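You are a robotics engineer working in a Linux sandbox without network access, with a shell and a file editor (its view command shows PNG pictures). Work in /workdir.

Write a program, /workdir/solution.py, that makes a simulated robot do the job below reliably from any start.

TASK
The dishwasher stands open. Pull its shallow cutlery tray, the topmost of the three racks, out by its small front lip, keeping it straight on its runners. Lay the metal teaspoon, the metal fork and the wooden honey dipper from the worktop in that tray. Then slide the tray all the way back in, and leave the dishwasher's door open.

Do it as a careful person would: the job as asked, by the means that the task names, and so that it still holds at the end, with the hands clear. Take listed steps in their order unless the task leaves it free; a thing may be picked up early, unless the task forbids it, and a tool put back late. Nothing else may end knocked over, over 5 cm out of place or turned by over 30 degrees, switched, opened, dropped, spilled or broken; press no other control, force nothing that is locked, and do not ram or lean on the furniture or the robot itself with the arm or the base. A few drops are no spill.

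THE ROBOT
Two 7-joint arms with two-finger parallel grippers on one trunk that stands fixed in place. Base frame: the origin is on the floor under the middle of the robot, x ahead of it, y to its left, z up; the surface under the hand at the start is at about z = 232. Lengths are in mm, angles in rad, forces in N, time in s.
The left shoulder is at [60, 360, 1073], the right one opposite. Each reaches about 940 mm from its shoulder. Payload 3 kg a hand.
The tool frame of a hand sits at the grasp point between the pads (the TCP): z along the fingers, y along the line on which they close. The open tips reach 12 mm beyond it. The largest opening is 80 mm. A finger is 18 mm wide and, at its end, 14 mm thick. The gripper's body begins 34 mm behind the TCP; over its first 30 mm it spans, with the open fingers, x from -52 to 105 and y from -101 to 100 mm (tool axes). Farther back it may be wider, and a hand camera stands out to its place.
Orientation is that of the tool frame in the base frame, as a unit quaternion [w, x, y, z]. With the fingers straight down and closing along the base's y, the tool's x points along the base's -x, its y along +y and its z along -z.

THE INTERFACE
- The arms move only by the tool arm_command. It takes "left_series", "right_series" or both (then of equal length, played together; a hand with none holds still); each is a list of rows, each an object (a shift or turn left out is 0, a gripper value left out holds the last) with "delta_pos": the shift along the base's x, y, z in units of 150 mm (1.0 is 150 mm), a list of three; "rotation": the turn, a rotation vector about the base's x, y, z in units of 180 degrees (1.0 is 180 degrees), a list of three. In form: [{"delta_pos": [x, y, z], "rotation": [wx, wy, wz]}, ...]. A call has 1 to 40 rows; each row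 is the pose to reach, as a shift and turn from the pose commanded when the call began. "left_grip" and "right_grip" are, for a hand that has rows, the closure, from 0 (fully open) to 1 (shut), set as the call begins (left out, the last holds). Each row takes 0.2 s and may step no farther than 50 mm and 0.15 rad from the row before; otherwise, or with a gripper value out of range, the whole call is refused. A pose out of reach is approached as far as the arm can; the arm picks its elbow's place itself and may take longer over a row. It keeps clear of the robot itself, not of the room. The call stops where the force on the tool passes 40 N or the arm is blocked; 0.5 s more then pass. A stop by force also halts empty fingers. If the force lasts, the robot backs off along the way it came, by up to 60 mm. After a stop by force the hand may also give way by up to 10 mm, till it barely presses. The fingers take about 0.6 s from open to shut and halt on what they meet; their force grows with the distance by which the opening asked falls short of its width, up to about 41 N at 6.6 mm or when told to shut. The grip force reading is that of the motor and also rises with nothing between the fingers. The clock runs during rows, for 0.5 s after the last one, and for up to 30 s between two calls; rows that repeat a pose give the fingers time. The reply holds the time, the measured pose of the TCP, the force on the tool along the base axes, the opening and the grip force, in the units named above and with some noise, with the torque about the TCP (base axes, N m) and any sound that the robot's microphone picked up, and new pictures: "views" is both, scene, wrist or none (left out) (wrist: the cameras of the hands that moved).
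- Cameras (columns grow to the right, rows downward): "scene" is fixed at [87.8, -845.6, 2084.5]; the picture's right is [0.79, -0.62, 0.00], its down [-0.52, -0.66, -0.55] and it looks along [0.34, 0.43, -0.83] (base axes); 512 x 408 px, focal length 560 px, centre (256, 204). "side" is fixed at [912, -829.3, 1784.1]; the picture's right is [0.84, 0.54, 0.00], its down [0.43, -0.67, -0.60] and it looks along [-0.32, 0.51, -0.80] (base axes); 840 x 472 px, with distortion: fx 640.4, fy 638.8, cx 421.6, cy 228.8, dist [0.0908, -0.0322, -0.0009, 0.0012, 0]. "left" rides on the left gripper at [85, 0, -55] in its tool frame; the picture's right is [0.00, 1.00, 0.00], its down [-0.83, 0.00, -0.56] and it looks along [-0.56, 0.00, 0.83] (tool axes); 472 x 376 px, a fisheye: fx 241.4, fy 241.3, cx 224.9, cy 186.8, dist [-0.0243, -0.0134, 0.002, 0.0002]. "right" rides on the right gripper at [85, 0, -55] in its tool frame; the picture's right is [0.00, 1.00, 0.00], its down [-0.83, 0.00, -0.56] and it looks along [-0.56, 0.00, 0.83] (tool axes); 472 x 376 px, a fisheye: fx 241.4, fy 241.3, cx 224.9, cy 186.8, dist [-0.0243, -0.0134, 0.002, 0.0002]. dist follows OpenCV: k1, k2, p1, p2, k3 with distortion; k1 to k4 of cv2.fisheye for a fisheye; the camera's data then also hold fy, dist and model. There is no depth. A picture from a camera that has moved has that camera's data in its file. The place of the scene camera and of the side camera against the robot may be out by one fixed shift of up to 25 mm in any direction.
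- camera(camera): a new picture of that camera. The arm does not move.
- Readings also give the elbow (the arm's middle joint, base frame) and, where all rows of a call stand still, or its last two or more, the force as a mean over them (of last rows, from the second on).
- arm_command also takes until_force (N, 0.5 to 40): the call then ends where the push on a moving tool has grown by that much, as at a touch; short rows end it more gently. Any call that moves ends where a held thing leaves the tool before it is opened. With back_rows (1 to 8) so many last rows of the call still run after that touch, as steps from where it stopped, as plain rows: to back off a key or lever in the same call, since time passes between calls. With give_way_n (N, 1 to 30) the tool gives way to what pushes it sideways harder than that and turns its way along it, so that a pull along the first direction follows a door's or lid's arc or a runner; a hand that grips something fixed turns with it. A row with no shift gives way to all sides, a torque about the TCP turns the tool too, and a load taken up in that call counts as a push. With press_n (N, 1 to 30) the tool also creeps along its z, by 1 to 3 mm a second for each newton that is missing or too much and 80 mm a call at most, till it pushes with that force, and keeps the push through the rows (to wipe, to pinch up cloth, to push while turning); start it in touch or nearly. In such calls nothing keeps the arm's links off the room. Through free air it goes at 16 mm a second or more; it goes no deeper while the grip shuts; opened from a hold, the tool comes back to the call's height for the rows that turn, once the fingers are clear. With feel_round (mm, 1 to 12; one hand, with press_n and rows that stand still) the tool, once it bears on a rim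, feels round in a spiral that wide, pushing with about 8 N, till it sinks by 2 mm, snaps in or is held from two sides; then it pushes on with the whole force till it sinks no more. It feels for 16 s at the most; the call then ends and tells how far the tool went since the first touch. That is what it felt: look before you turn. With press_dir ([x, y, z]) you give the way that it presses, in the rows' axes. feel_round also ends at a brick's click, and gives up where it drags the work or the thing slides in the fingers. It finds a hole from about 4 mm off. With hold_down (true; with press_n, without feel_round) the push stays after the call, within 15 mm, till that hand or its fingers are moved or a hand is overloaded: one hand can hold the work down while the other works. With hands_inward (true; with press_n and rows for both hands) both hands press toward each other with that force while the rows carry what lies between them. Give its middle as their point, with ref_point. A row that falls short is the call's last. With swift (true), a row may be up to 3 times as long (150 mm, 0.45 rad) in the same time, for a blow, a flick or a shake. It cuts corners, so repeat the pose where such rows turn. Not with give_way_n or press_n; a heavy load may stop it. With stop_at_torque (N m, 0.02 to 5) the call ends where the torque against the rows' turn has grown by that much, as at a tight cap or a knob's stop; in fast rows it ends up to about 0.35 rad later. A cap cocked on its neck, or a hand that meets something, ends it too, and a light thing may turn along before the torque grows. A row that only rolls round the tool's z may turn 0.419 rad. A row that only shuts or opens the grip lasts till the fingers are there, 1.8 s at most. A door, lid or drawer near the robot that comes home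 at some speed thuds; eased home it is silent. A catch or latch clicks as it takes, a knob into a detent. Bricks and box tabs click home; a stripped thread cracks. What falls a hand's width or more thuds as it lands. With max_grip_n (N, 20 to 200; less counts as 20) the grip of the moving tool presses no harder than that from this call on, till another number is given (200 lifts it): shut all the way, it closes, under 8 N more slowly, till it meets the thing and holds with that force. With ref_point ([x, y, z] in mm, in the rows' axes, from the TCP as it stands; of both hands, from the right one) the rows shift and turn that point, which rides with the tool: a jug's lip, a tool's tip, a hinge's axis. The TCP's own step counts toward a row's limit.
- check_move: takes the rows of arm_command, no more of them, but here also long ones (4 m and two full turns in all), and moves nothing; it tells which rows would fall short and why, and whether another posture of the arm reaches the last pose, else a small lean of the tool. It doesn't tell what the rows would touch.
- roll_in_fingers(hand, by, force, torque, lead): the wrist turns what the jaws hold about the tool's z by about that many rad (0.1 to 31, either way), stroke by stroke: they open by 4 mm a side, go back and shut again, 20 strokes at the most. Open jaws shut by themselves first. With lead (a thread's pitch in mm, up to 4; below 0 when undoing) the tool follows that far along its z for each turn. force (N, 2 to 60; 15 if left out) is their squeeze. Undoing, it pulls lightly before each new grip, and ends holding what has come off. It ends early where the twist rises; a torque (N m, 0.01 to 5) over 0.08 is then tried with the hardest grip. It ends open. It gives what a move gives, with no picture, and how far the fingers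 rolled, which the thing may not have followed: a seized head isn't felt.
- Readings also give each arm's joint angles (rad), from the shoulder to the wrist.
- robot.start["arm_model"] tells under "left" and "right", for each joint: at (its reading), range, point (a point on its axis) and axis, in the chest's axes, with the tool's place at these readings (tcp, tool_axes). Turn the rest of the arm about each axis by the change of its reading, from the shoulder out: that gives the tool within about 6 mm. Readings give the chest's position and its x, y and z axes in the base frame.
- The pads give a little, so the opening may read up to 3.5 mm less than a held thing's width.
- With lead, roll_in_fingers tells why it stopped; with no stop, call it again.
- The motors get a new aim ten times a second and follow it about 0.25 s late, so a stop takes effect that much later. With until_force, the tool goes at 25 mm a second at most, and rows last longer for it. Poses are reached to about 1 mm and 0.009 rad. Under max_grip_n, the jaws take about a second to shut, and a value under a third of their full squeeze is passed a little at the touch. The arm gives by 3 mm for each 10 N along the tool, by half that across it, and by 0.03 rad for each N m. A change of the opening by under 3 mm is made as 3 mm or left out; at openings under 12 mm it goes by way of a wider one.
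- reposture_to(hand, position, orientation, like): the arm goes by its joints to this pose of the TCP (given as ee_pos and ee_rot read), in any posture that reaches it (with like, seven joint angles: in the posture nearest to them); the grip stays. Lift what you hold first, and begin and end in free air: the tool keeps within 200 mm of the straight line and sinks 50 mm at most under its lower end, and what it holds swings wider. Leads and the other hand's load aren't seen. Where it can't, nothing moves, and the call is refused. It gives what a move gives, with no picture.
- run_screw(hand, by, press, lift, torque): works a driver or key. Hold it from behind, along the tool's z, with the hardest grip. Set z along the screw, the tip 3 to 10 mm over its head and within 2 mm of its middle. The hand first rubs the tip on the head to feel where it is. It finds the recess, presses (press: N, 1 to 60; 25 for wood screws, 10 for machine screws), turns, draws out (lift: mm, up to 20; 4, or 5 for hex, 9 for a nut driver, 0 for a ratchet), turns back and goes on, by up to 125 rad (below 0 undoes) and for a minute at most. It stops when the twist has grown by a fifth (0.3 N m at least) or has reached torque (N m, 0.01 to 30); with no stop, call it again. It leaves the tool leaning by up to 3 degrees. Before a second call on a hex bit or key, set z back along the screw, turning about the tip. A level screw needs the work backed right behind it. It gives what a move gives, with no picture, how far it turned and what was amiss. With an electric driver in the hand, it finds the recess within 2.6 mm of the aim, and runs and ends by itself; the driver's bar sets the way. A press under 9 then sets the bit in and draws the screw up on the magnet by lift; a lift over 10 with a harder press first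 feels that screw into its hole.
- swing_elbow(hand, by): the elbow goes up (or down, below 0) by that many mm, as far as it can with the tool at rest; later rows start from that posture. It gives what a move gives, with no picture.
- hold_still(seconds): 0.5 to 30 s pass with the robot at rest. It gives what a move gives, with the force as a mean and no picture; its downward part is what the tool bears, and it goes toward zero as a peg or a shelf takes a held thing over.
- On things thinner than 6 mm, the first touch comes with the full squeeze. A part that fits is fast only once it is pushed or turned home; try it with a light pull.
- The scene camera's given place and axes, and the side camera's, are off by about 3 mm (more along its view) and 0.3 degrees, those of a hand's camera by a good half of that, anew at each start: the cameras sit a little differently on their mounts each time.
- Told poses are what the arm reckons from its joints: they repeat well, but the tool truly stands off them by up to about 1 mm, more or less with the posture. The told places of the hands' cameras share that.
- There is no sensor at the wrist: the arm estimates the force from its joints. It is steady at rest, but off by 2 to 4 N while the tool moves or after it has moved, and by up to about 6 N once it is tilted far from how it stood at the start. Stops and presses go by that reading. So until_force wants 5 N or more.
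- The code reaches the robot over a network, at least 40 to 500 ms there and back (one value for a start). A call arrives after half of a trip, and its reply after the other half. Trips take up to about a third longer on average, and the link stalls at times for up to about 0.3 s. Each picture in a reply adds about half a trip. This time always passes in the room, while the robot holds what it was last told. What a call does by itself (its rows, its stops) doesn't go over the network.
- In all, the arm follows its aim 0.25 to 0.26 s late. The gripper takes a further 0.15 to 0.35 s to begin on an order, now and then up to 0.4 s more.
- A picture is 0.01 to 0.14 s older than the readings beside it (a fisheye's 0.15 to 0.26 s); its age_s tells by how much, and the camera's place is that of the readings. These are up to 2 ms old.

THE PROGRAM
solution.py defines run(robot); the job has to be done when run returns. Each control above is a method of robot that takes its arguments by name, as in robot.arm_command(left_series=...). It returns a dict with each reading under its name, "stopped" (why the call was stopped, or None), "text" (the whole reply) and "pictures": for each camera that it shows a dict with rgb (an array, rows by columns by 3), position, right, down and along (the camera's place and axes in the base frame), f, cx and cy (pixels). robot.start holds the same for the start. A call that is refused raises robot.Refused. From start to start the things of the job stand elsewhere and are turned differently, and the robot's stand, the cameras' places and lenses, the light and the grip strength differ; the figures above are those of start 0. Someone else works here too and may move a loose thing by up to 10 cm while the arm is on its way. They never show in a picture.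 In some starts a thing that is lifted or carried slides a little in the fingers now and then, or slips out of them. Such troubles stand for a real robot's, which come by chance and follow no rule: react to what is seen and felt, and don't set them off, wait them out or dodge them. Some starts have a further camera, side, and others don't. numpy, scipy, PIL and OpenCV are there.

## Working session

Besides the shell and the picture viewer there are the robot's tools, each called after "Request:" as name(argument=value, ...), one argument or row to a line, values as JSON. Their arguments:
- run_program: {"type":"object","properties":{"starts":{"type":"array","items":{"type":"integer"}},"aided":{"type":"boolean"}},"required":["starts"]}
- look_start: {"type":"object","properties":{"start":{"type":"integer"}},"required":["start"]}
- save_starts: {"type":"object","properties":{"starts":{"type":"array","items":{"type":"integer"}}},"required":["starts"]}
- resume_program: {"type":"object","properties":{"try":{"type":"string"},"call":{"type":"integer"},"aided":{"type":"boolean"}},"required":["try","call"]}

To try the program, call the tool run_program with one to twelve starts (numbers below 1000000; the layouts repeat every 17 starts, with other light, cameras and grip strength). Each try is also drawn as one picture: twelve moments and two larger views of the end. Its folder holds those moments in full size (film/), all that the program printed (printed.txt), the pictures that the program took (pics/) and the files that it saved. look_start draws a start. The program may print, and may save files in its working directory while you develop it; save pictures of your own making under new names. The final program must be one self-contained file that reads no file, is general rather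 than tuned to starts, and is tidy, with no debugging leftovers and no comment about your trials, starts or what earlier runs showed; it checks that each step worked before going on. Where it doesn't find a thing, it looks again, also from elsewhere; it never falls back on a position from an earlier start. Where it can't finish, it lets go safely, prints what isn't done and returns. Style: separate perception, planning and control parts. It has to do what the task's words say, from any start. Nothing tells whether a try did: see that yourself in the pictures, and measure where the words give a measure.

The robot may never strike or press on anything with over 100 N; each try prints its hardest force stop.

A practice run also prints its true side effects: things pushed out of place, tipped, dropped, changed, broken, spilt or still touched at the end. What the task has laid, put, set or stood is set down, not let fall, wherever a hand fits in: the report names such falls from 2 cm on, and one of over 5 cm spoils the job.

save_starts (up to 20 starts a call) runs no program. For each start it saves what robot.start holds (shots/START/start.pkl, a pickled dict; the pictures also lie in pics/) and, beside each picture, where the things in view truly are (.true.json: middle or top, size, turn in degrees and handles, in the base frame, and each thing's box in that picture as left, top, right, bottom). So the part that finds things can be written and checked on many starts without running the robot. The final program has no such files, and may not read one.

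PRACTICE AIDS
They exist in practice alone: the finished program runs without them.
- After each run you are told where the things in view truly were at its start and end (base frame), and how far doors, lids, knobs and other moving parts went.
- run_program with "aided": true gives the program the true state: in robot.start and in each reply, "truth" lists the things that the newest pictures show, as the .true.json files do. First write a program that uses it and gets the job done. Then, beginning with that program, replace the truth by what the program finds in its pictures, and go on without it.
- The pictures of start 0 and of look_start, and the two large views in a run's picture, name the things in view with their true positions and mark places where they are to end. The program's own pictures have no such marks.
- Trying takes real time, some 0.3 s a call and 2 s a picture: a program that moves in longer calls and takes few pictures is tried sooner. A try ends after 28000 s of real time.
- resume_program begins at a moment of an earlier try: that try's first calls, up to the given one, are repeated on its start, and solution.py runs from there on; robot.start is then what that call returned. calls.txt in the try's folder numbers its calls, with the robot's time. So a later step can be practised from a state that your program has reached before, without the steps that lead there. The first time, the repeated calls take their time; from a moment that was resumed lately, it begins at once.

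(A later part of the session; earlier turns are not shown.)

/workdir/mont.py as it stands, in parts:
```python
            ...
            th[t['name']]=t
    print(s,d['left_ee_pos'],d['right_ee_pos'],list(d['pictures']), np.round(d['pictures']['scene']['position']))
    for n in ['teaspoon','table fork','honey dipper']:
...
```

View /workdir/view/m_scene_0.jpg

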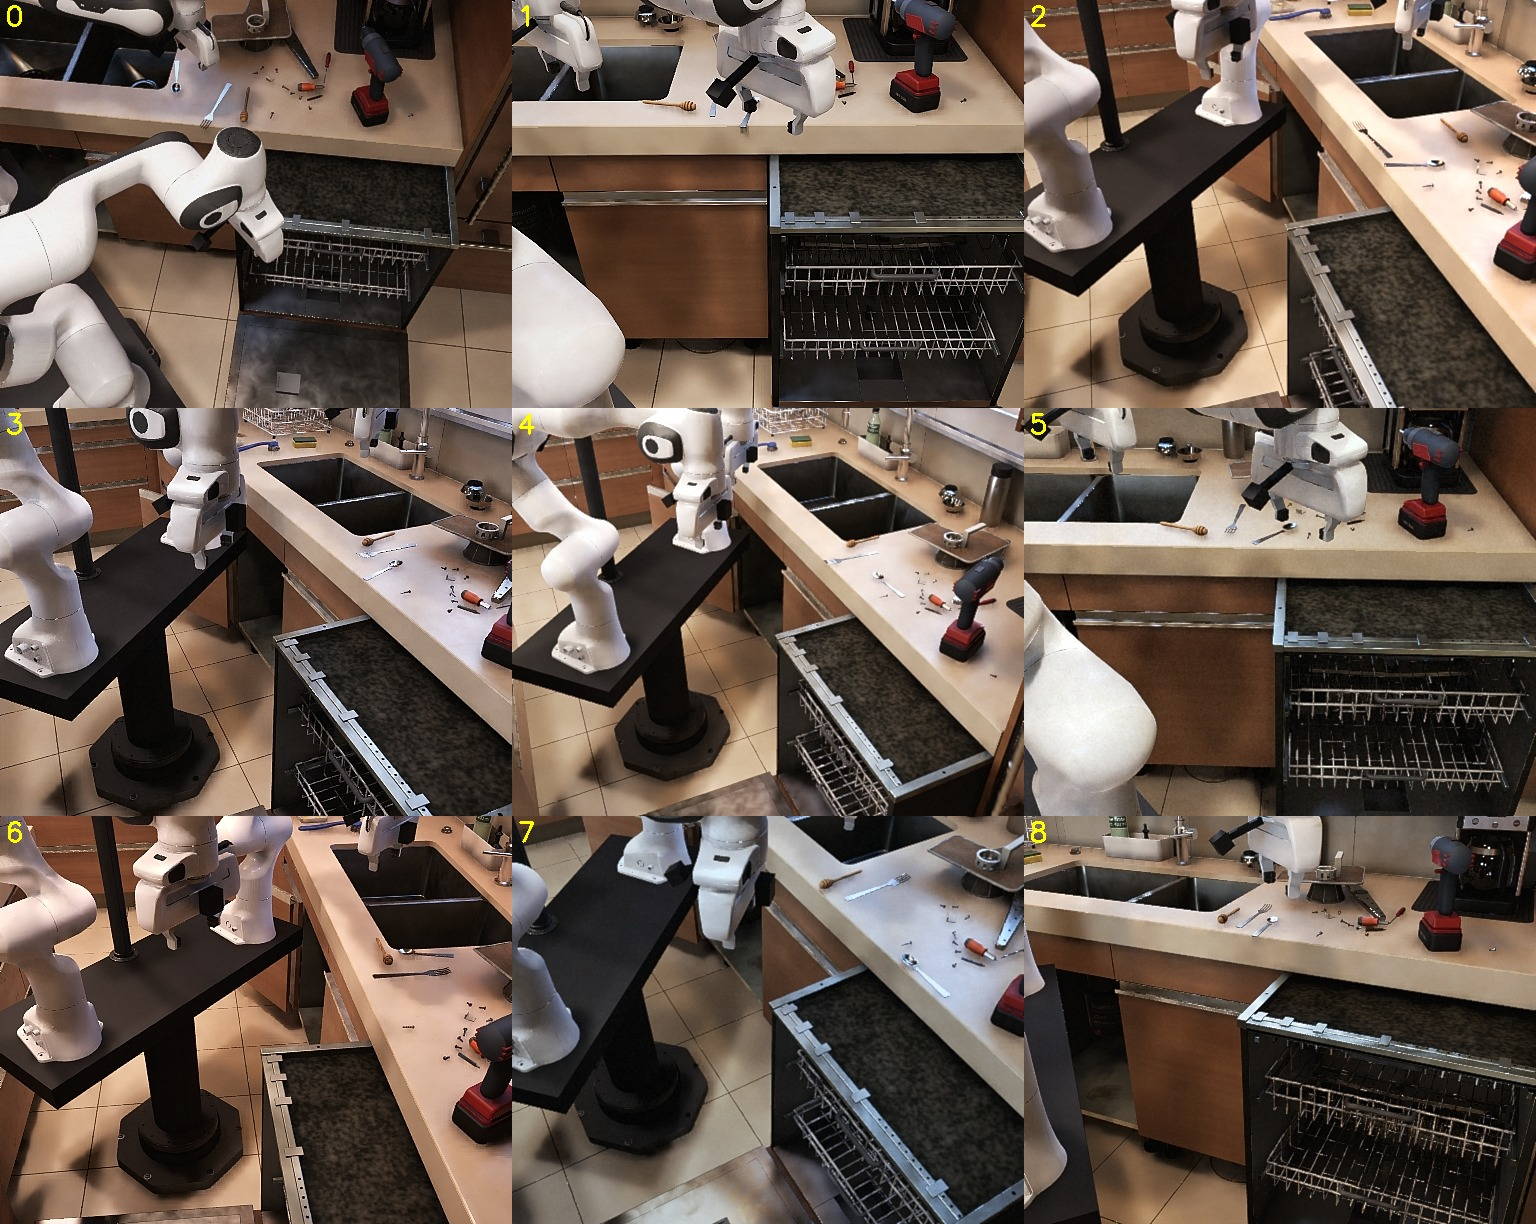

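View /workdir/view/m_scene_1.jpg

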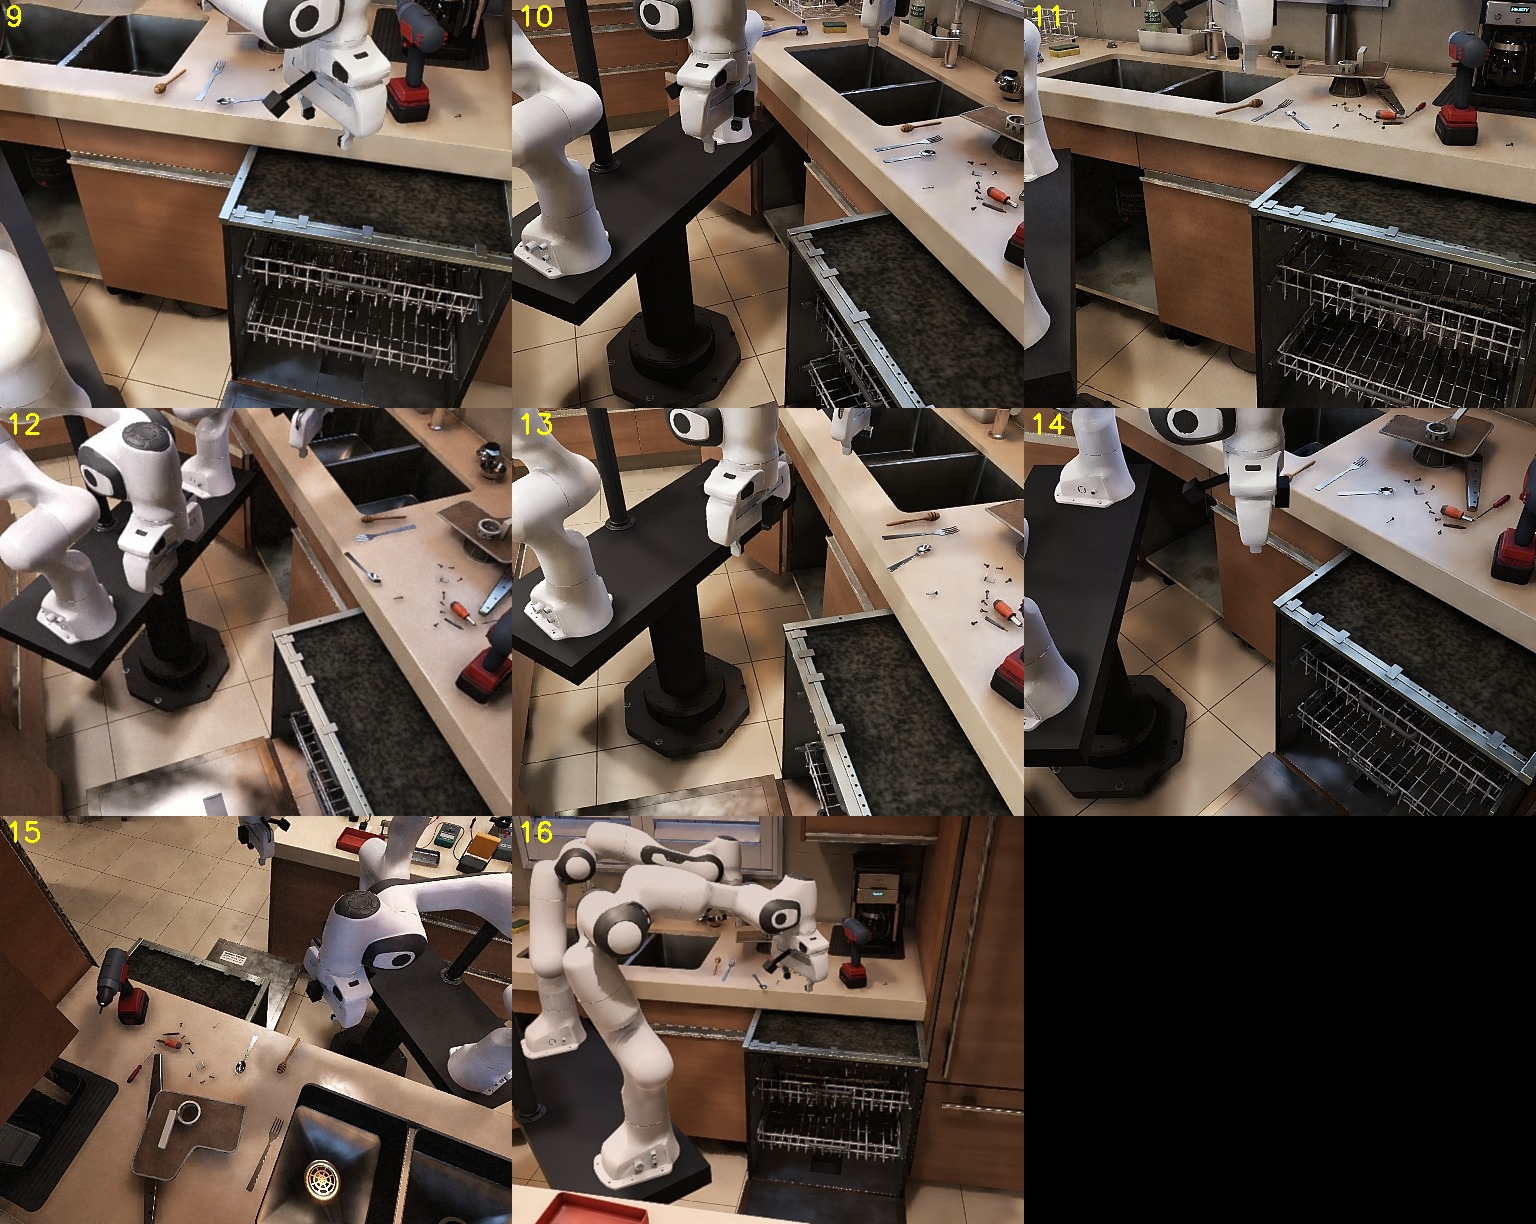

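View /workdir/view/m_left_0.jpg

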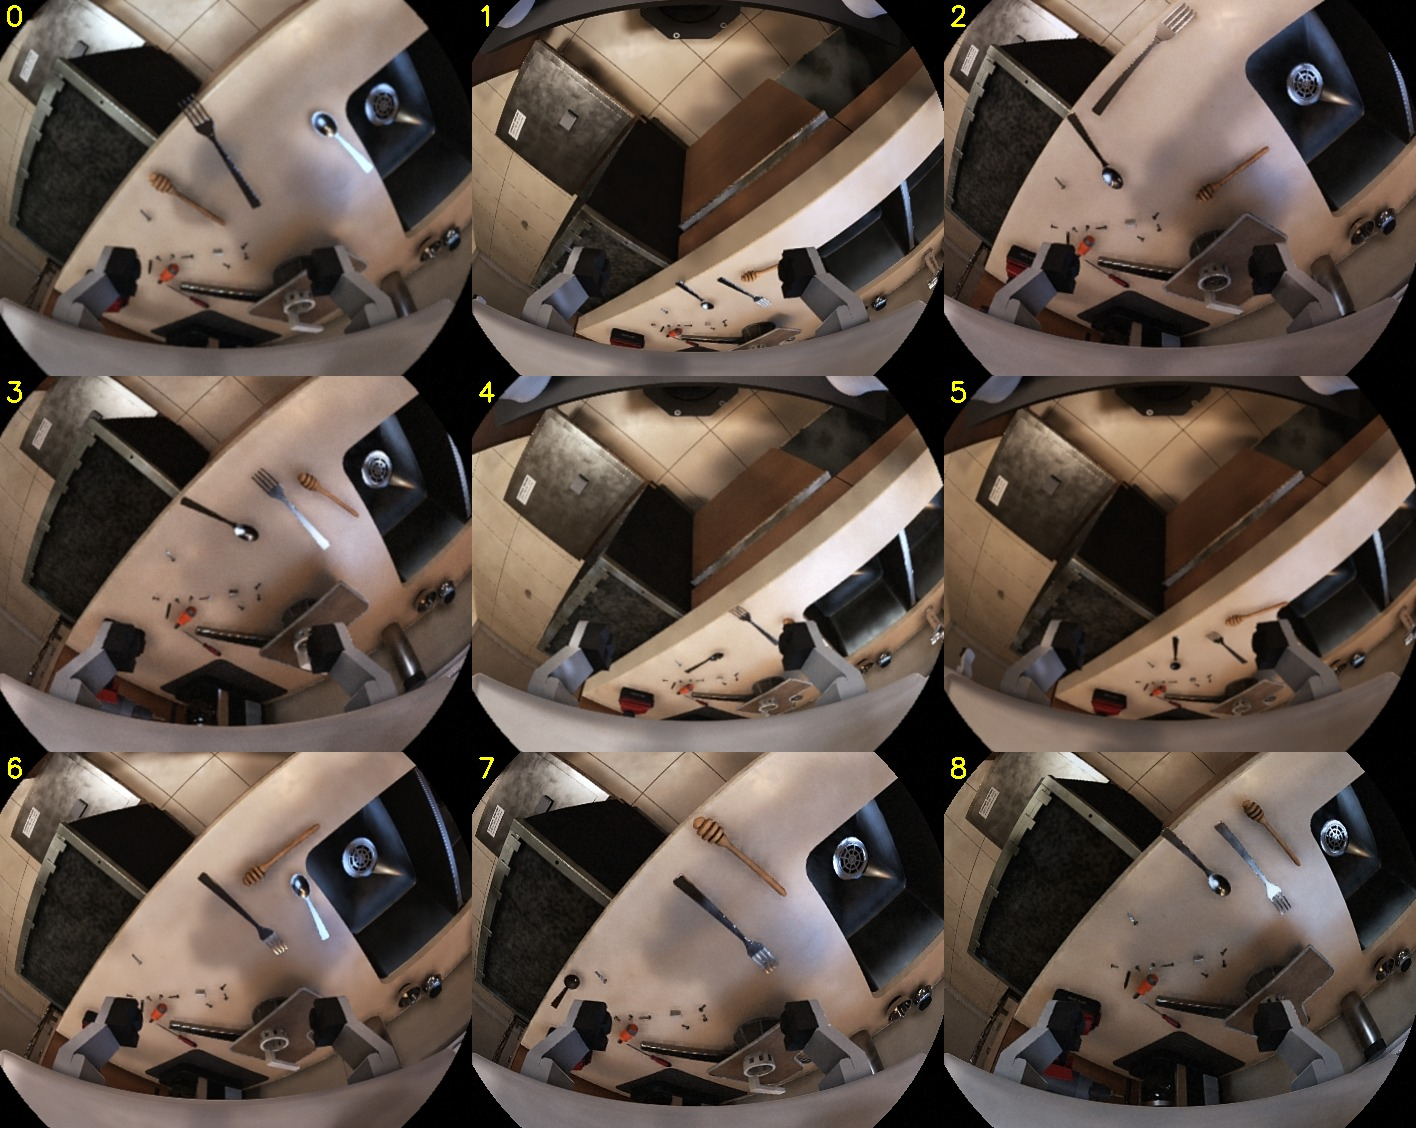

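View /workdir/view/m_right_0.jpg

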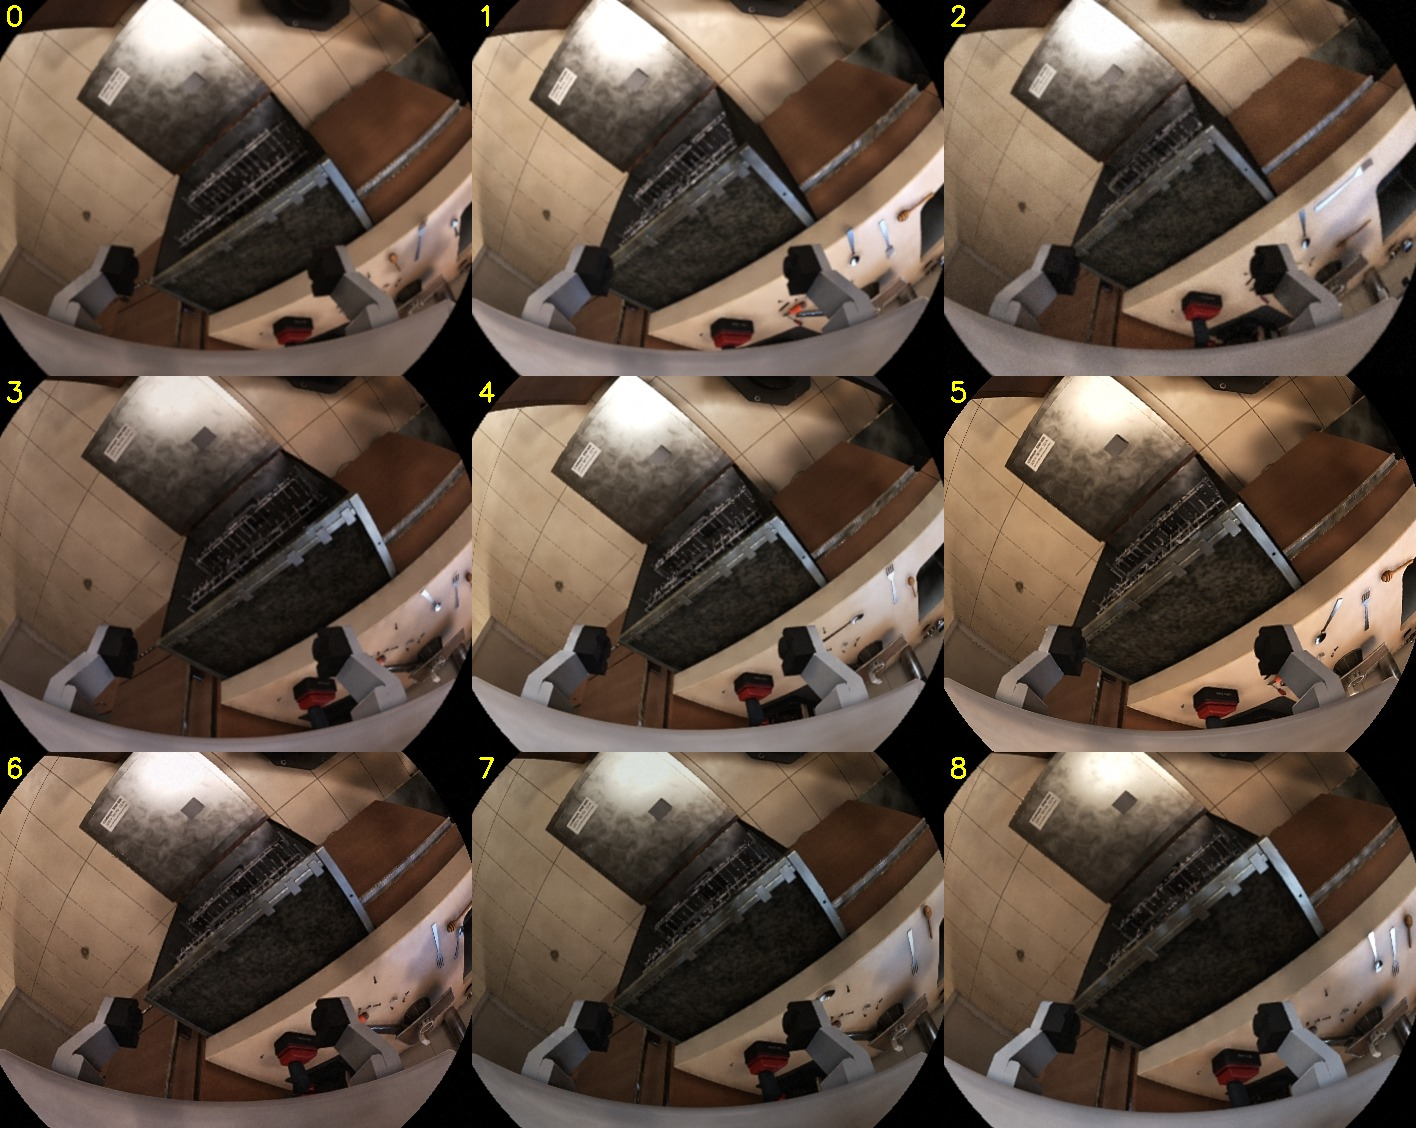

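```bash
cd /workdir; grep -h -o '{"name": "dishwasher cutlery rack[^}]*}' shots/*/pics/*.true.json | sort | uniq -c; grep -l 'cutlery rack' shots/*/pics/*.true.json
```

```text
      1 {"name": "dishwasher cutlery rack", "centre": [898.0, -159.0, 734.0], "handles": [[726.0, -331.0, 755.0]], "moves": "slides", "axis": [-0.71, -0.71, 0.0], "now": 0.0, "shut_open": [0.0, 420.0], "box": [241, 219, 500, 276]}
      1 {"name": "dishwasher cutlery rack", "centre": [898.0, -159.0, 734.0], "handles": [[726.0, -331.0, 755.0]], "moves": "slides", "axis": [-0.71, -0.71, 0.0], "now": 0.0, "shut_open": [0.0, 420.0], "box": [453, 252, 652, 330]}
      2 {"name": "dishwasher cutlery rack", "centre": [898.0, -159.0, 734.0], "handles": [[726.0, -331.0, 755.0]], "moves": "slides", "axis": [-0.71, -0.71, 0.0], "now": 0.0, "shut_open": [0.0, 420.0]}
      1 {"name": "dishwasher cutlery rack", "centre": [898.0, -160.0, 734.0], "handles": [[726.0, -332.0, 755.0]], "moves": "slides", "axis": [-0.71, -0.71, 0.0], "now": 0.0, "shut_open": [0.0, 420.0], "box": [250, 239, 395, 255]}
      3 {"name": "dishwasher cutlery rack", "centre": [898.0, -160.0, 734.0], "handles": [[726.0, -332.0, 755.0]], "moves": "slides", "axis": [-0.71, -0.71, 0.0], "now": 0.0, "shut_open": [0.0, 420.0]}
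      1 {"name": "dishwasher cutlery rack", "centre": [934.0, -195.0, 734.0], "handles": [[762.0, -367.0, 755.0]], "moves": "slides", "axis": [-0.71, -0.71, 0.0], "now": 0.0, "shut_open": [0.0, 420.0], "box": [255, 224, 509, 288]}
      1 {"name": "dishwasher cutlery rack", "centre": [934.0, -195.0, 734.0], "handles": [[762.0, -367.0, 755.0]], "moves": "slides", "axis": [-0.71, -0.71, 0.0], "now": 0.0, "shut_open": [0.0, 420.0], "box": [276, 247, 506, 254]}
      1 {"name": "dishwasher cutlery rack", "centre": [934.0, -195.0, 734.0], "handles": [[762.0, -367.0, 755.0]], "moves": "slides", "axis": [-0.71, -0.71, 0.0], "now": 0.0, "shut_open": [0.0, 420.0], "box": [411, 243, 547, 271]}
      1 {"name": "dishwasher cutlery rack", "centre": [934.0, -195.0, 734.0], "handles": [[762.0, -367.0, 755.0]], "moves": "slides", "axis": [-0.71, -0.71, 0.0], "now": 0.0, "shut_open": [0.0, 420.0], "box": [491, 302, 556, 323]}
      8 {"name": "dishwasher cutlery rack", "centre": [934.0, -195.0, 734.0], "handles": [[762.0, -367.0, 755.0]], "moves": "slides", "axis": [-0.71, -0.71, 0.0], "now": 0.0, "shut_open": [0.0, 420.0]}
      1 {"name": "dishwasher cutlery rack", "centre": [969.0, -230.0, 734.0], "handles": [[797.0, -402.0, 755.0]], "moves": "slides", "axis": [-0.71, -0.71, 0.0], "now": 0.0, "shut_open": [0.0, 420.0], "box": [284, 235, 497, 237]}
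      3 {"name": "dishwasher cutlery rack", "centre": [969.0, -230.0, 734.0], "handles": [[797.0, -402.0, 755.0]], "moves": "slides", "axis": [-0.71, -0.71, 0.0], "now": 0.0, "shut_open": [0.0, 420.0]}
shots/1/pics/000_left.true.json
shots/1/pics/000_right.true.json
shots/1/pics/000_scene.true.json
shots/1/pics/000_side.true.json
shots/11/pics/000_left.true.json
shots/11/pics/000_right.true.json
shots/11/pics/000_scene.true.json
shots/11/pics/000_side.true.json
shots/16/pics/000_left.true.json
shots/16/pics/000_right.true.json
shots/16/pics/000_scene.true.json
shots/16/pics/000_side.true.json
shots/2/pics/000_left.true.json
shots/2/pics/000_right.true.json
shots/2/pics/000_scene.true.json
shots/2/pics/000_side.true.json
shots/5/pics/000_left.true.json
shots/5/pics/000_right.true.json
shots/5/pics/000_scene.true.json
shots/5/pics/000_side.true.json
shots/8/pics/000_left.true.json
shots/8/pics/000_right.true.json
shots/8/pics/000_scene.true.json
shots/8/pics/000_side.true.json
```

```bash
cd /workdir; python3 -c "
import cv2,numpy as np
a=cv2.imread('runs/002_start1/pics/000_scene.png')
b=cv2.imread('shots/8/pics/000_scene.png')
def up(i,g=0.6): return cv2.resize((255*(i/255.)**g).astype('u1'),None,fx=4,fy=4,interpolation=cv2.INTER_CUBIC)
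cv2.imwrite('view/a.jpg',np.vstack([up(a[190:320,220:512]),up(b[190:320,220:512])]),[1,92])
ims=[cv2.imread(f'shots/{s}/pics/000_side.png') for s in (1,2,5,11)]
cv2.imwrite('view/b.jpg',np.vstack([np.hstack(ims[:2]),np.hstack(ims[2:])]),[1,92])
"
```

```text
(no output)
```

View /workdir/view/a.jpg

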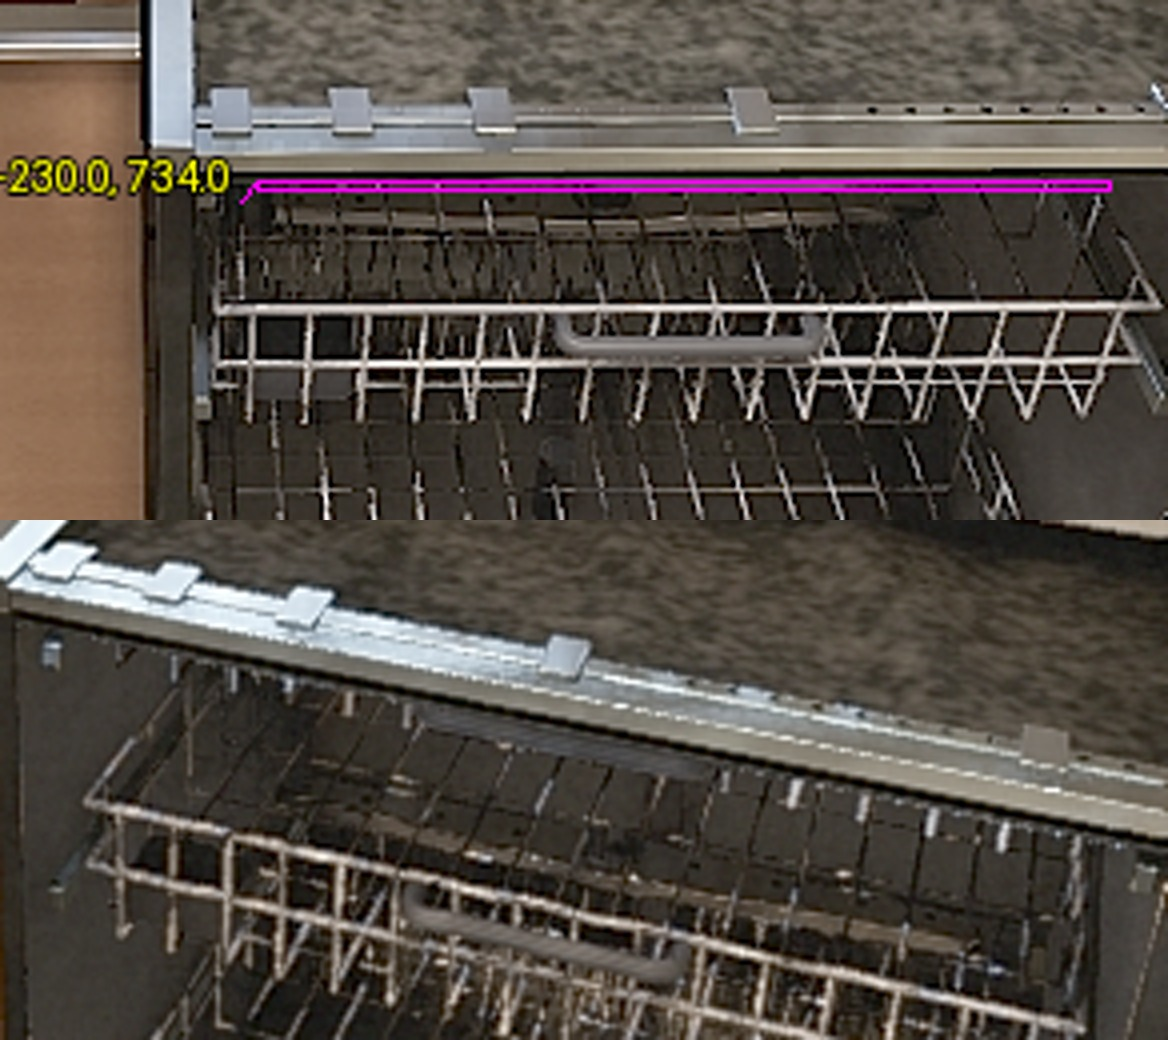

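View /workdir/view/b.jpg

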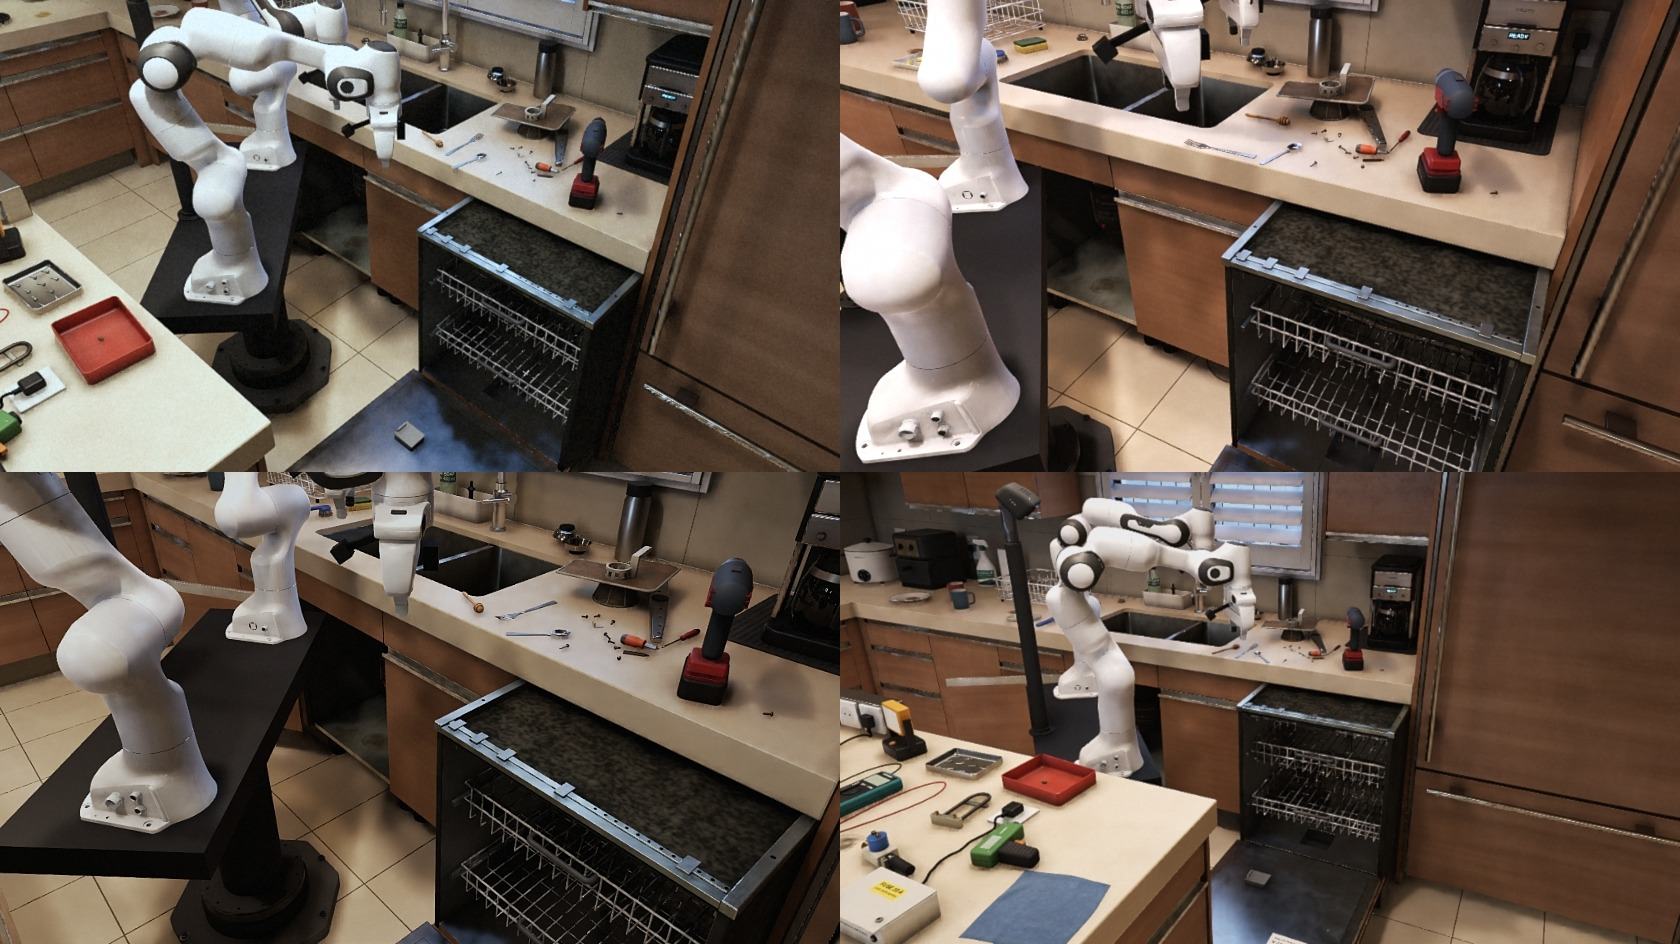

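```bash
cd /workdir; cat > tl.py <<'E'
import pickle, numpy as np, cv2, json, glob, os
A=np.array([1,1,0.])/2**.5; B=np.array([-1,1,0.])/2**.5; Z=np.array([0,0,1.])
def K(a,b,z): return a*A+b*B+z*Z
def toK(p): p=np.asarray(p,float); return np.array([p@A,p@B,p@Z]).T
def load(path):
    d=json.load(open(path.replace('.png','.json')))
    for k in ('position','right','down','along'): d[k]=np.array(d[k],float)
    d['rgb']=cv2.imread(path)[:,:,::-1].copy()
    return d
def shot(s): return pickle.load(open(f'/workdir/shots/{s}/start.pkl','rb'))
def project(c,P):
    d=np.asarray(P,float)-c['position']
    x,y,z=d@c['right'],d@c['down'],d@c['along']
    m=c.get('model')
    if m=='fisheye':
        r=np.hypot(x,y)+1e-9; t=np.arctan2(r,z); k=c['dist']; t2=t*t
        td=t*(1+t2*(k[0]+t2*(k[1]+t2*(k[2]+t2*k[3]))))
        x,y=x/r*td,y/r*td
        x=np.where(t>1.35,1e3,x)
    else:
        zz=np.maximum(z,1e-3); x,y=x/zz,y/zz
        if m=='radial':
            k1,k2,p1,p2,k3=c['dist']; r2=np.minimum(x*x+y*y,1.5); g=1+r2*(k1+r2*(k2+r2*k3))
            x,y=x*g+2*p1*x*y+p2*(r2+2*x*x), y*g+p1*(r2+2*y*y)+2*p2*x*y
    return np.stack([c['cx']+c['f']*x,c['cy']+c.get('fy',c['f'])*y],-1)
def ray(c,uv):
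    uv=np.asarray(uv,float)
    x=(uv[...,0]-c['cx'])/c['f']; y=(uv[...,1]-c['cy'])/c.get('fy',c['f']); m=c.get('model')
    if m=='fisheye':
        td=np.hypot(x,y)+1e-9; t=td.copy(); k=c['dist']
        for _ in range(20):
            t2=t*t; t=td/(1+t2*(k[0]+t2*(k[1]+t2*(k[2]+t2*k[3]))))
        x,y,z=x/td*np.sin(t),y/td*np.sin(t),np.cos(t)
    else:
        if m=='radial':
            k1,k2,p1,p2,k3=c['dist']; x0,y0=x,y
            for _ in range(20):
                r2=x*x+y*y; g=1+r2*(k1+r2*(k2+r2*k3))
                x,y=(x0-2*p1*x*y-p2*(r2+2*x*x))/g,(y0-p1*(r2+2*y*y)-2*p2*x*y)/g
        z=np.ones_like(x)
    d=x[...,None]*c['right']+y[...,None]*c['down']+z[...,None]*c['along']
    return d/np.linalg.norm(d,axis=-1,keepdims=True)
def warp(c,o,ex,ey,w,h):
    X,Y=np.meshgrid(np.arange(w),np.arange(h))
    uv=project(c,o+X[...,None]*ex+Y[...,None]*ey).astype('f4')
    return cv2.remap(c['rgb'],uv[...,0],uv[...,1],cv2.INTER_CUBIC)
def gam(i,g=0.6): return (255*(i/255.)**g).astype('u1')
def top(c,z,a0,a1,b0,b1,res=1.,grid=100,g=0.7):
    """rows: a decreasing, columns: b decreasing"""
    w,h=int((b1-b0)/res),int((a1-a0)/res)
    im=gam(warp(c,K(a1,b1,z),-B*res,-A*res,w,h),g)[:,:,::-1].copy()
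    if grid:
        for a in range(int(np.ceil(a0/grid))*grid,int(a1),grid):
            y=int((a1-a)/res); cv2.putText(im,str(a),(0,y),0,.4,(0,255,255))
            for b in range(int(np.ceil(b0/grid))*grid,int(b1),grid):
                cv2.drawMarker(im,(int((b1-b)/res),y),(0,255,0),cv2.MARKER_CROSS,5)
        for b in range(int(np.ceil(b0/grid))*grid,int(b1),grid):
            cv2.putText(im,str(b),(int((b1-b)/res),10),0,.4,(0,255,255))
    return im
def front(c,a,z0,z1,b0,b1,res=1.,grid=50,g=0.6):
    w,h=int((b1-b0)/res),int((z1-z0)/res)
    im=gam(warp(c,K(a,b1,z1),-B*res,-Z*res,w,h),g)[:,:,::-1].copy()
    if grid:
        for z in range(int(np.ceil(z0/grid))*grid,int(z1),grid):
            y=int((z1-z)/res); cv2.putText(im,str(z),(0,y),0,.4,(0,255,255))
            for b in range(int(np.ceil(b0/grid))*grid,int(b1),grid):
                cv2.drawMarker(im,(int((b1-b)/res),y),(0,255,0),cv2.MARKER_CROSS,5)
        for b in range(int(np.ceil(b0/grid))*grid,int(b1),grid):
            cv2.putText(im,str(b),(int((b1-b)/res),10),0,.4,(0,255,255))
    return im
def tri(obs):
    M=np.zeros((3,3)); v=np.zeros(3)
    for c,uv in obs:
        d=ray(c,np.array([uv]))[0]; P=np.eye(3)-np.outer(d,d); M+=P; v+=P@c['position']
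    return np.linalg.solve(M,v)
def grid(ims,n):
    h=max(i.shape[0] for i in ims); w=max(i.shape[1] for i in ims)
    ims=[cv2.copyMakeBorder(i,0,h-i.shape[0],0,w-i.shape[1],0) for i in ims]
    while len(ims)%n: ims.append(ims[0]*0)
    return np.vstack([np.hstack(ims[r:r+n]) for r in range(0,len(ims),n)])
def save(name,im): cv2.imwrite(f'/workdir/view/{name}.jpg',im,[1,92])
E
python3 -c "
from tl import *
d=shot(2)['pictures']
ims=[top(d[c],820,100,1000,-1250,0,res=1.6) for c in ('scene','side','left','right')]
save('a',grid(ims,2))
"
```

```text
(no output)
```

View /workdir/view/a.jpg

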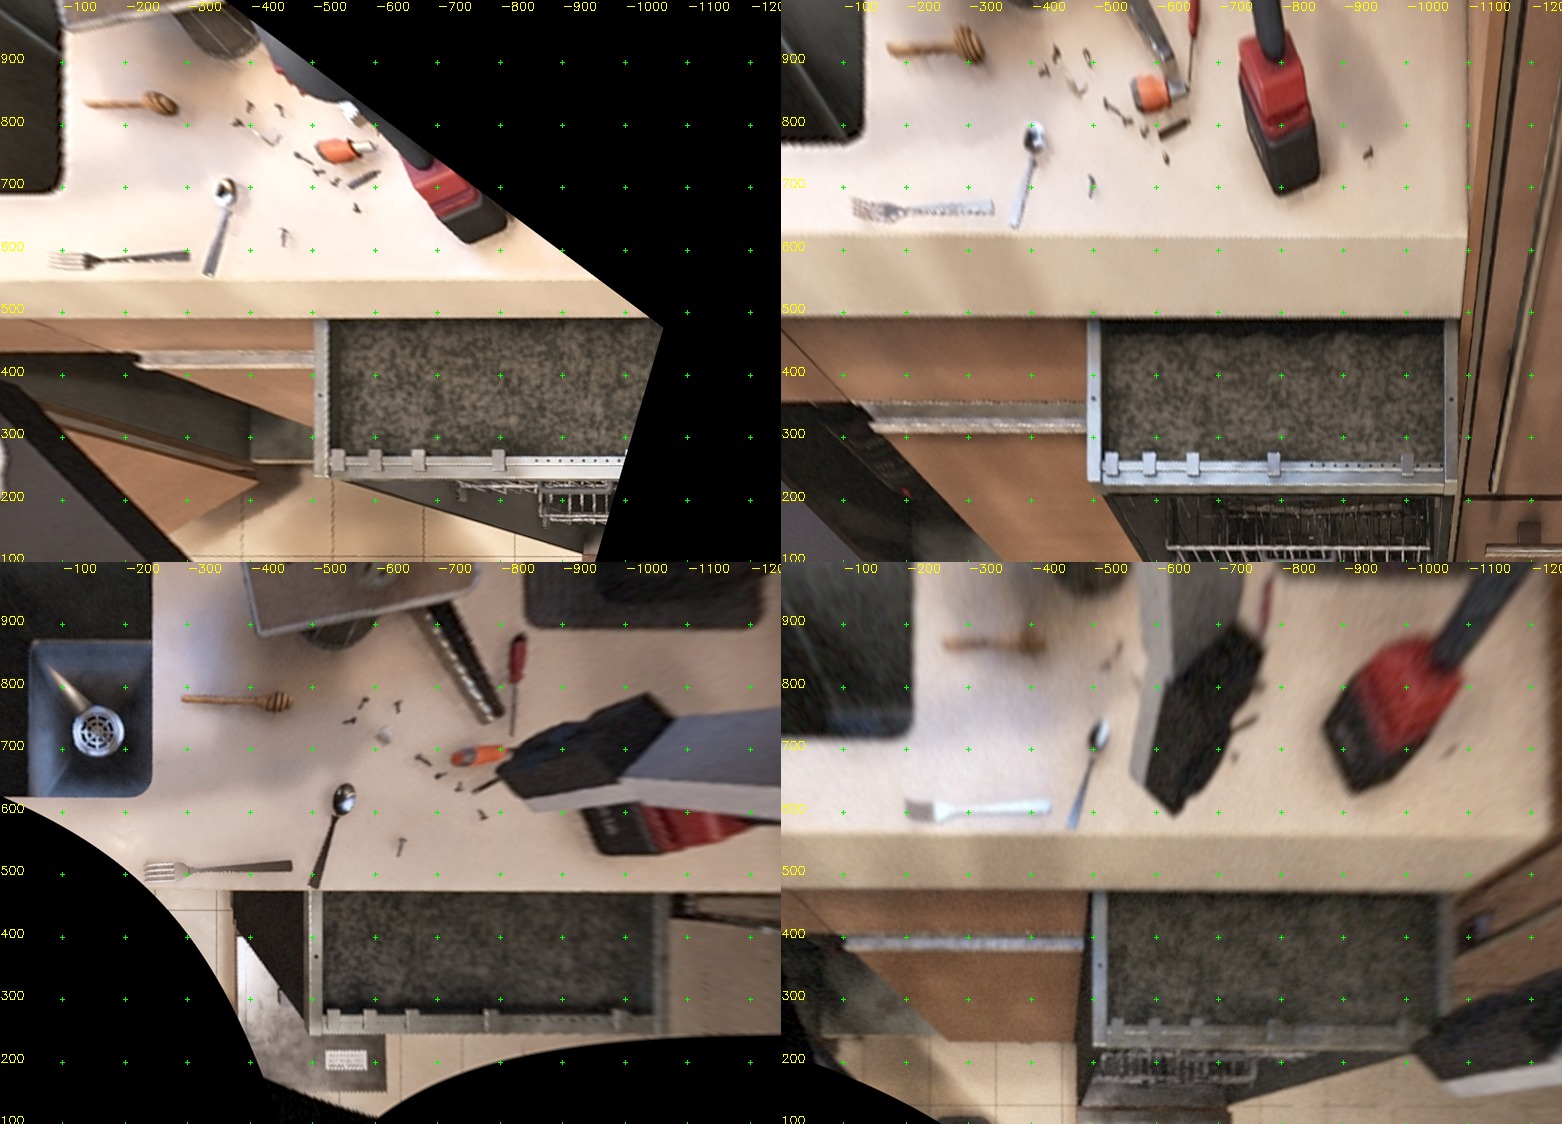

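```bash
cd /workdir; cat > kin.py <<'E'
import numpy as np
from scipy.spatial.transform import Rotation as Rot
def rotv(v): return Rot.from_rotvec(v).as_matrix()
def axrot(a,t):
    Kx=np.array([[0,-a[2],a[1]],[a[2],0,-a[0]],[-a[1],a[0],0]])
    return np.eye(3)+np.sin(t)*Kx+(1-np.cos(t))*Kx@Kx
class Kin:
    def __init__(s,start,hand):
        m=start['arm_model'][hand]; C=np.array(start['chest axes']).T; o=np.array(start['chest position'])
        s.q0=np.array(m['at']); s.rng=np.array(m['range']); s.pt=np.array(m['point'])@C.T+o
        s.ax=np.array(m['axis'])@C.T; s.ax/=np.linalg.norm(s.ax,axis=1)[:,None]
        s.tcp=C@np.array(m['tcp'])+o; s.R0=C@np.array(m['tool_axes']).T
    def fk(s,q):
        R=np.eye(3); t=np.zeros(3); P=[];Ax=[]
        for i in range(7):
            P.append(R@s.pt[i]+t); Ax.append(R@s.ax[i])
            Ri=axrot(s.ax[i],q[i]-s.q0[i]); t=R@(s.pt[i]-Ri@s.pt[i])+t; R=R@Ri
        return R@s.tcp+t,R@s.R0,np.array(P),np.array(Ax)
    def ik(s,p,R,q,margin=0.08,it=80):
        q=np.array(q,float); lo,hi=s.rng[:,0]+margin,s.rng[:,1]-margin
        for _ in range(it):
            pp,RR,P,Ax=s.fk(q)
            e=np.r_[(p-pp)/300,Rot.from_matrix(R@RR.T).as_rotvec()]
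            if np.linalg.norm(e)<1e-3: return q
            J=np.vstack([np.cross(Ax,pp-P).T/300,Ax.T])
            d=J.T@np.linalg.solve(J@J.T+1e-3*np.eye(6),e)
            stuck=((q<=lo)&(d<0))|((q>=hi)&(d>0))
            if stuck.any():
                J[:,stuck]=0; d=J.T@np.linalg.solve(J@J.T+1e-3*np.eye(6),e)
            q=np.clip(q+d*min(1,0.4/np.abs(d).max()),lo,hi)
        return None
def frame(z,y):
    z=np.array(z,float); z/=np.linalg.norm(z); y=np.array(y,float); y=y-z*(y@z); y/=np.linalg.norm(y)
    return np.column_stack([np.cross(y,z),y,z])
E
python3 - <<'E'
from tl import *; from kin import *
np.set_printoptions(precision=2,suppress=True,linewidth=150)
st=shot(2); k=Kin(st,'right')
rng=np.random.default_rng(0)
for ysign in (1,-1):
  R=frame(A,ysign*Z); print('ysign',ysign,'tool x in K',toK(R[:,0]))
  for b in (-747,-848):
    sols=[]
    for i in range(30):
        q=k.ik(K(279,b,755),R,rng.uniform(k.rng[:,0],k.rng[:,1]))
        if q is None: continue
        q1=q; ok=True
        for a in np.linspace(279,-141,12):
            q1=k.ik(K(a,b,755),R,q1)
            if q1 is None: ok=False;break
        if ok: print(b,q,toK(k.fk(q)[2][3]).round(),q1,toK(k.fk(q1)[2][3]).round())
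E
```

```text
ysign 1 tool x in K [-0.  1.  0.]
-747 [ 2.04 -1.52 -2.12  1.79  1.31  0.55 -1.42] [-244. -621. 1046.] [ 1.37 -1.09 -2.51  2.09  0.82  1.18 -1.17] [-444. -510. 1159.]
-747 [ 0.56  1.27 -0.75  1.89  2.76  1.81 -0.89] [  87. -423. 1109.] [ 0.05  1.65 -1.05  2.1   2.43  2.69 -1.1 ] [ -29. -559. 1008.]
-747 [ 1.97 -1.64 -2.03  1.8   1.16  0.44 -1.36] [-261. -615. 1016.] [ 1.29 -1.15 -2.44  2.1   0.73  1.11 -1.11] [-462. -495. 1143.]
-747 [ 1.97 -1.65 -2.03  1.8   1.14  0.43 -1.36] [-262. -614. 1013.] [ 1.28 -1.16 -2.43  2.1   0.72  1.11 -1.11] [-464. -493. 1142.]
-747 [ 0.35  1.12 -0.55  1.87  2.54  1.7  -1.05] [  56. -469. 1146.] [-0.11  1.41 -0.95  2.06  2.04  2.49 -1.32] [ -65. -588. 1076.]
-747 [-1.15  1.6   1.08  1.8   1.21  0.48 -1.38] [-256. -617. 1025.] [-1.83  1.13  0.68  2.1   0.76  1.13 -1.13] [-457. -500. 1149.]
-747 [-1.17  1.65  1.12  1.8   1.14  0.43 -1.36] [-262. -614. 1013.] [-1.86  1.16  0.71  2.1   0.72  1.11 -1.11] [-464. -493. 1142.]
-848 [-0.86  1.4   0.79  1.45  1.35  0.81 -1.16] [-179. -622. 1070.] [-1.47  1.13  0.48  1.74  0.98  1.36 -1.08] [-384. -566. 1141.]
-848 [-0.21  1.16 -0.08  1.47  2.08  1.37 -1.09] [ -43. -572. 1125.] [-0.67  1.12 -0.42  1.7   1.63  1.95 -1.22] [-209. -615. 1144.]
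-848 [ 2.43 -1.28 -2.56  1.45  1.57  0.97 -1.17] [-145. -616. 1097.] [ 1.78 -1.09 -2.78  1.73  1.08  1.44 -1.12] [-361. -577. 1151.]
-848 [ 0.3   1.36 -0.71  1.53  2.64  1.7  -0.82] [  48. -494. 1079.] [-0.17  1.55 -1.01  1.76  2.35  2.46 -1.  ] [ -85. -596. 1037.]
-848 [ 2.42 -1.29 -2.55  1.45  1.56  0.96 -1.17] [-146. -616. 1096.] [ 1.78 -1.09 -2.78  1.73  1.08  1.44 -1.12] [-361. -577. 1151.]
-848 [-1.05  1.64  1.09  1.49  0.91  0.57 -1.03] [-223. -617. 1012.] [-1.75  1.31  0.77  1.77  0.65  1.16 -0.92] [-442. -527. 1097.]
-848 [ 0.39  1.44 -0.82  1.54  2.77  1.74 -0.75] [  60. -476. 1060.] [-0.1   1.65 -1.08  1.78  2.54  2.53 -0.9 ] [ -72. -585. 1010.]
-848 [ 0.37  1.42 -0.8   1.54  2.75  1.73 -0.76] [  58. -480. 1064.] [-0.11  1.64 -1.07  1.78  2.51  2.53 -0.91] [ -73. -586. 1013.]
-848 [-1.05  1.65  1.09  1.49  0.9   0.57 -1.03] [-224. -617. 1011.] [-1.75  1.31  0.77  1.77  0.65  1.15 -0.92] [-443. -527. 1096.]
ysign -1 tool x in K [ 0. -1.  0.]
-747 [-0.72  1.14  0.57  1.78  1.78  1.01  1.71] [-148. -609. 1142.] [-1.26  0.92  0.16  2.05  1.18  1.52  1.79] [-337. -570. 1200.]
-747 [-1.16  1.62  1.1   1.8   1.18  0.46  1.77] [-259. -616. 1020.] [-1.81  1.12  0.67  2.1   0.78  1.15  2.  ] [-453. -503. 1152.]
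-848 [-0.46  1.18  0.23  1.45  1.85  1.19  1.99] [ -91. -596. 1120.] [-0.95  1.05 -0.11  1.71  1.41  1.74  1.94] [-271. -606. 1160.]
-848 [-0.44  1.17  0.21  1.45  1.87  1.21  2.  ] [ -87. -595. 1121.] [-0.92  1.05 -0.13  1.71  1.42  1.75  1.93] [-266. -607. 1159.]
```

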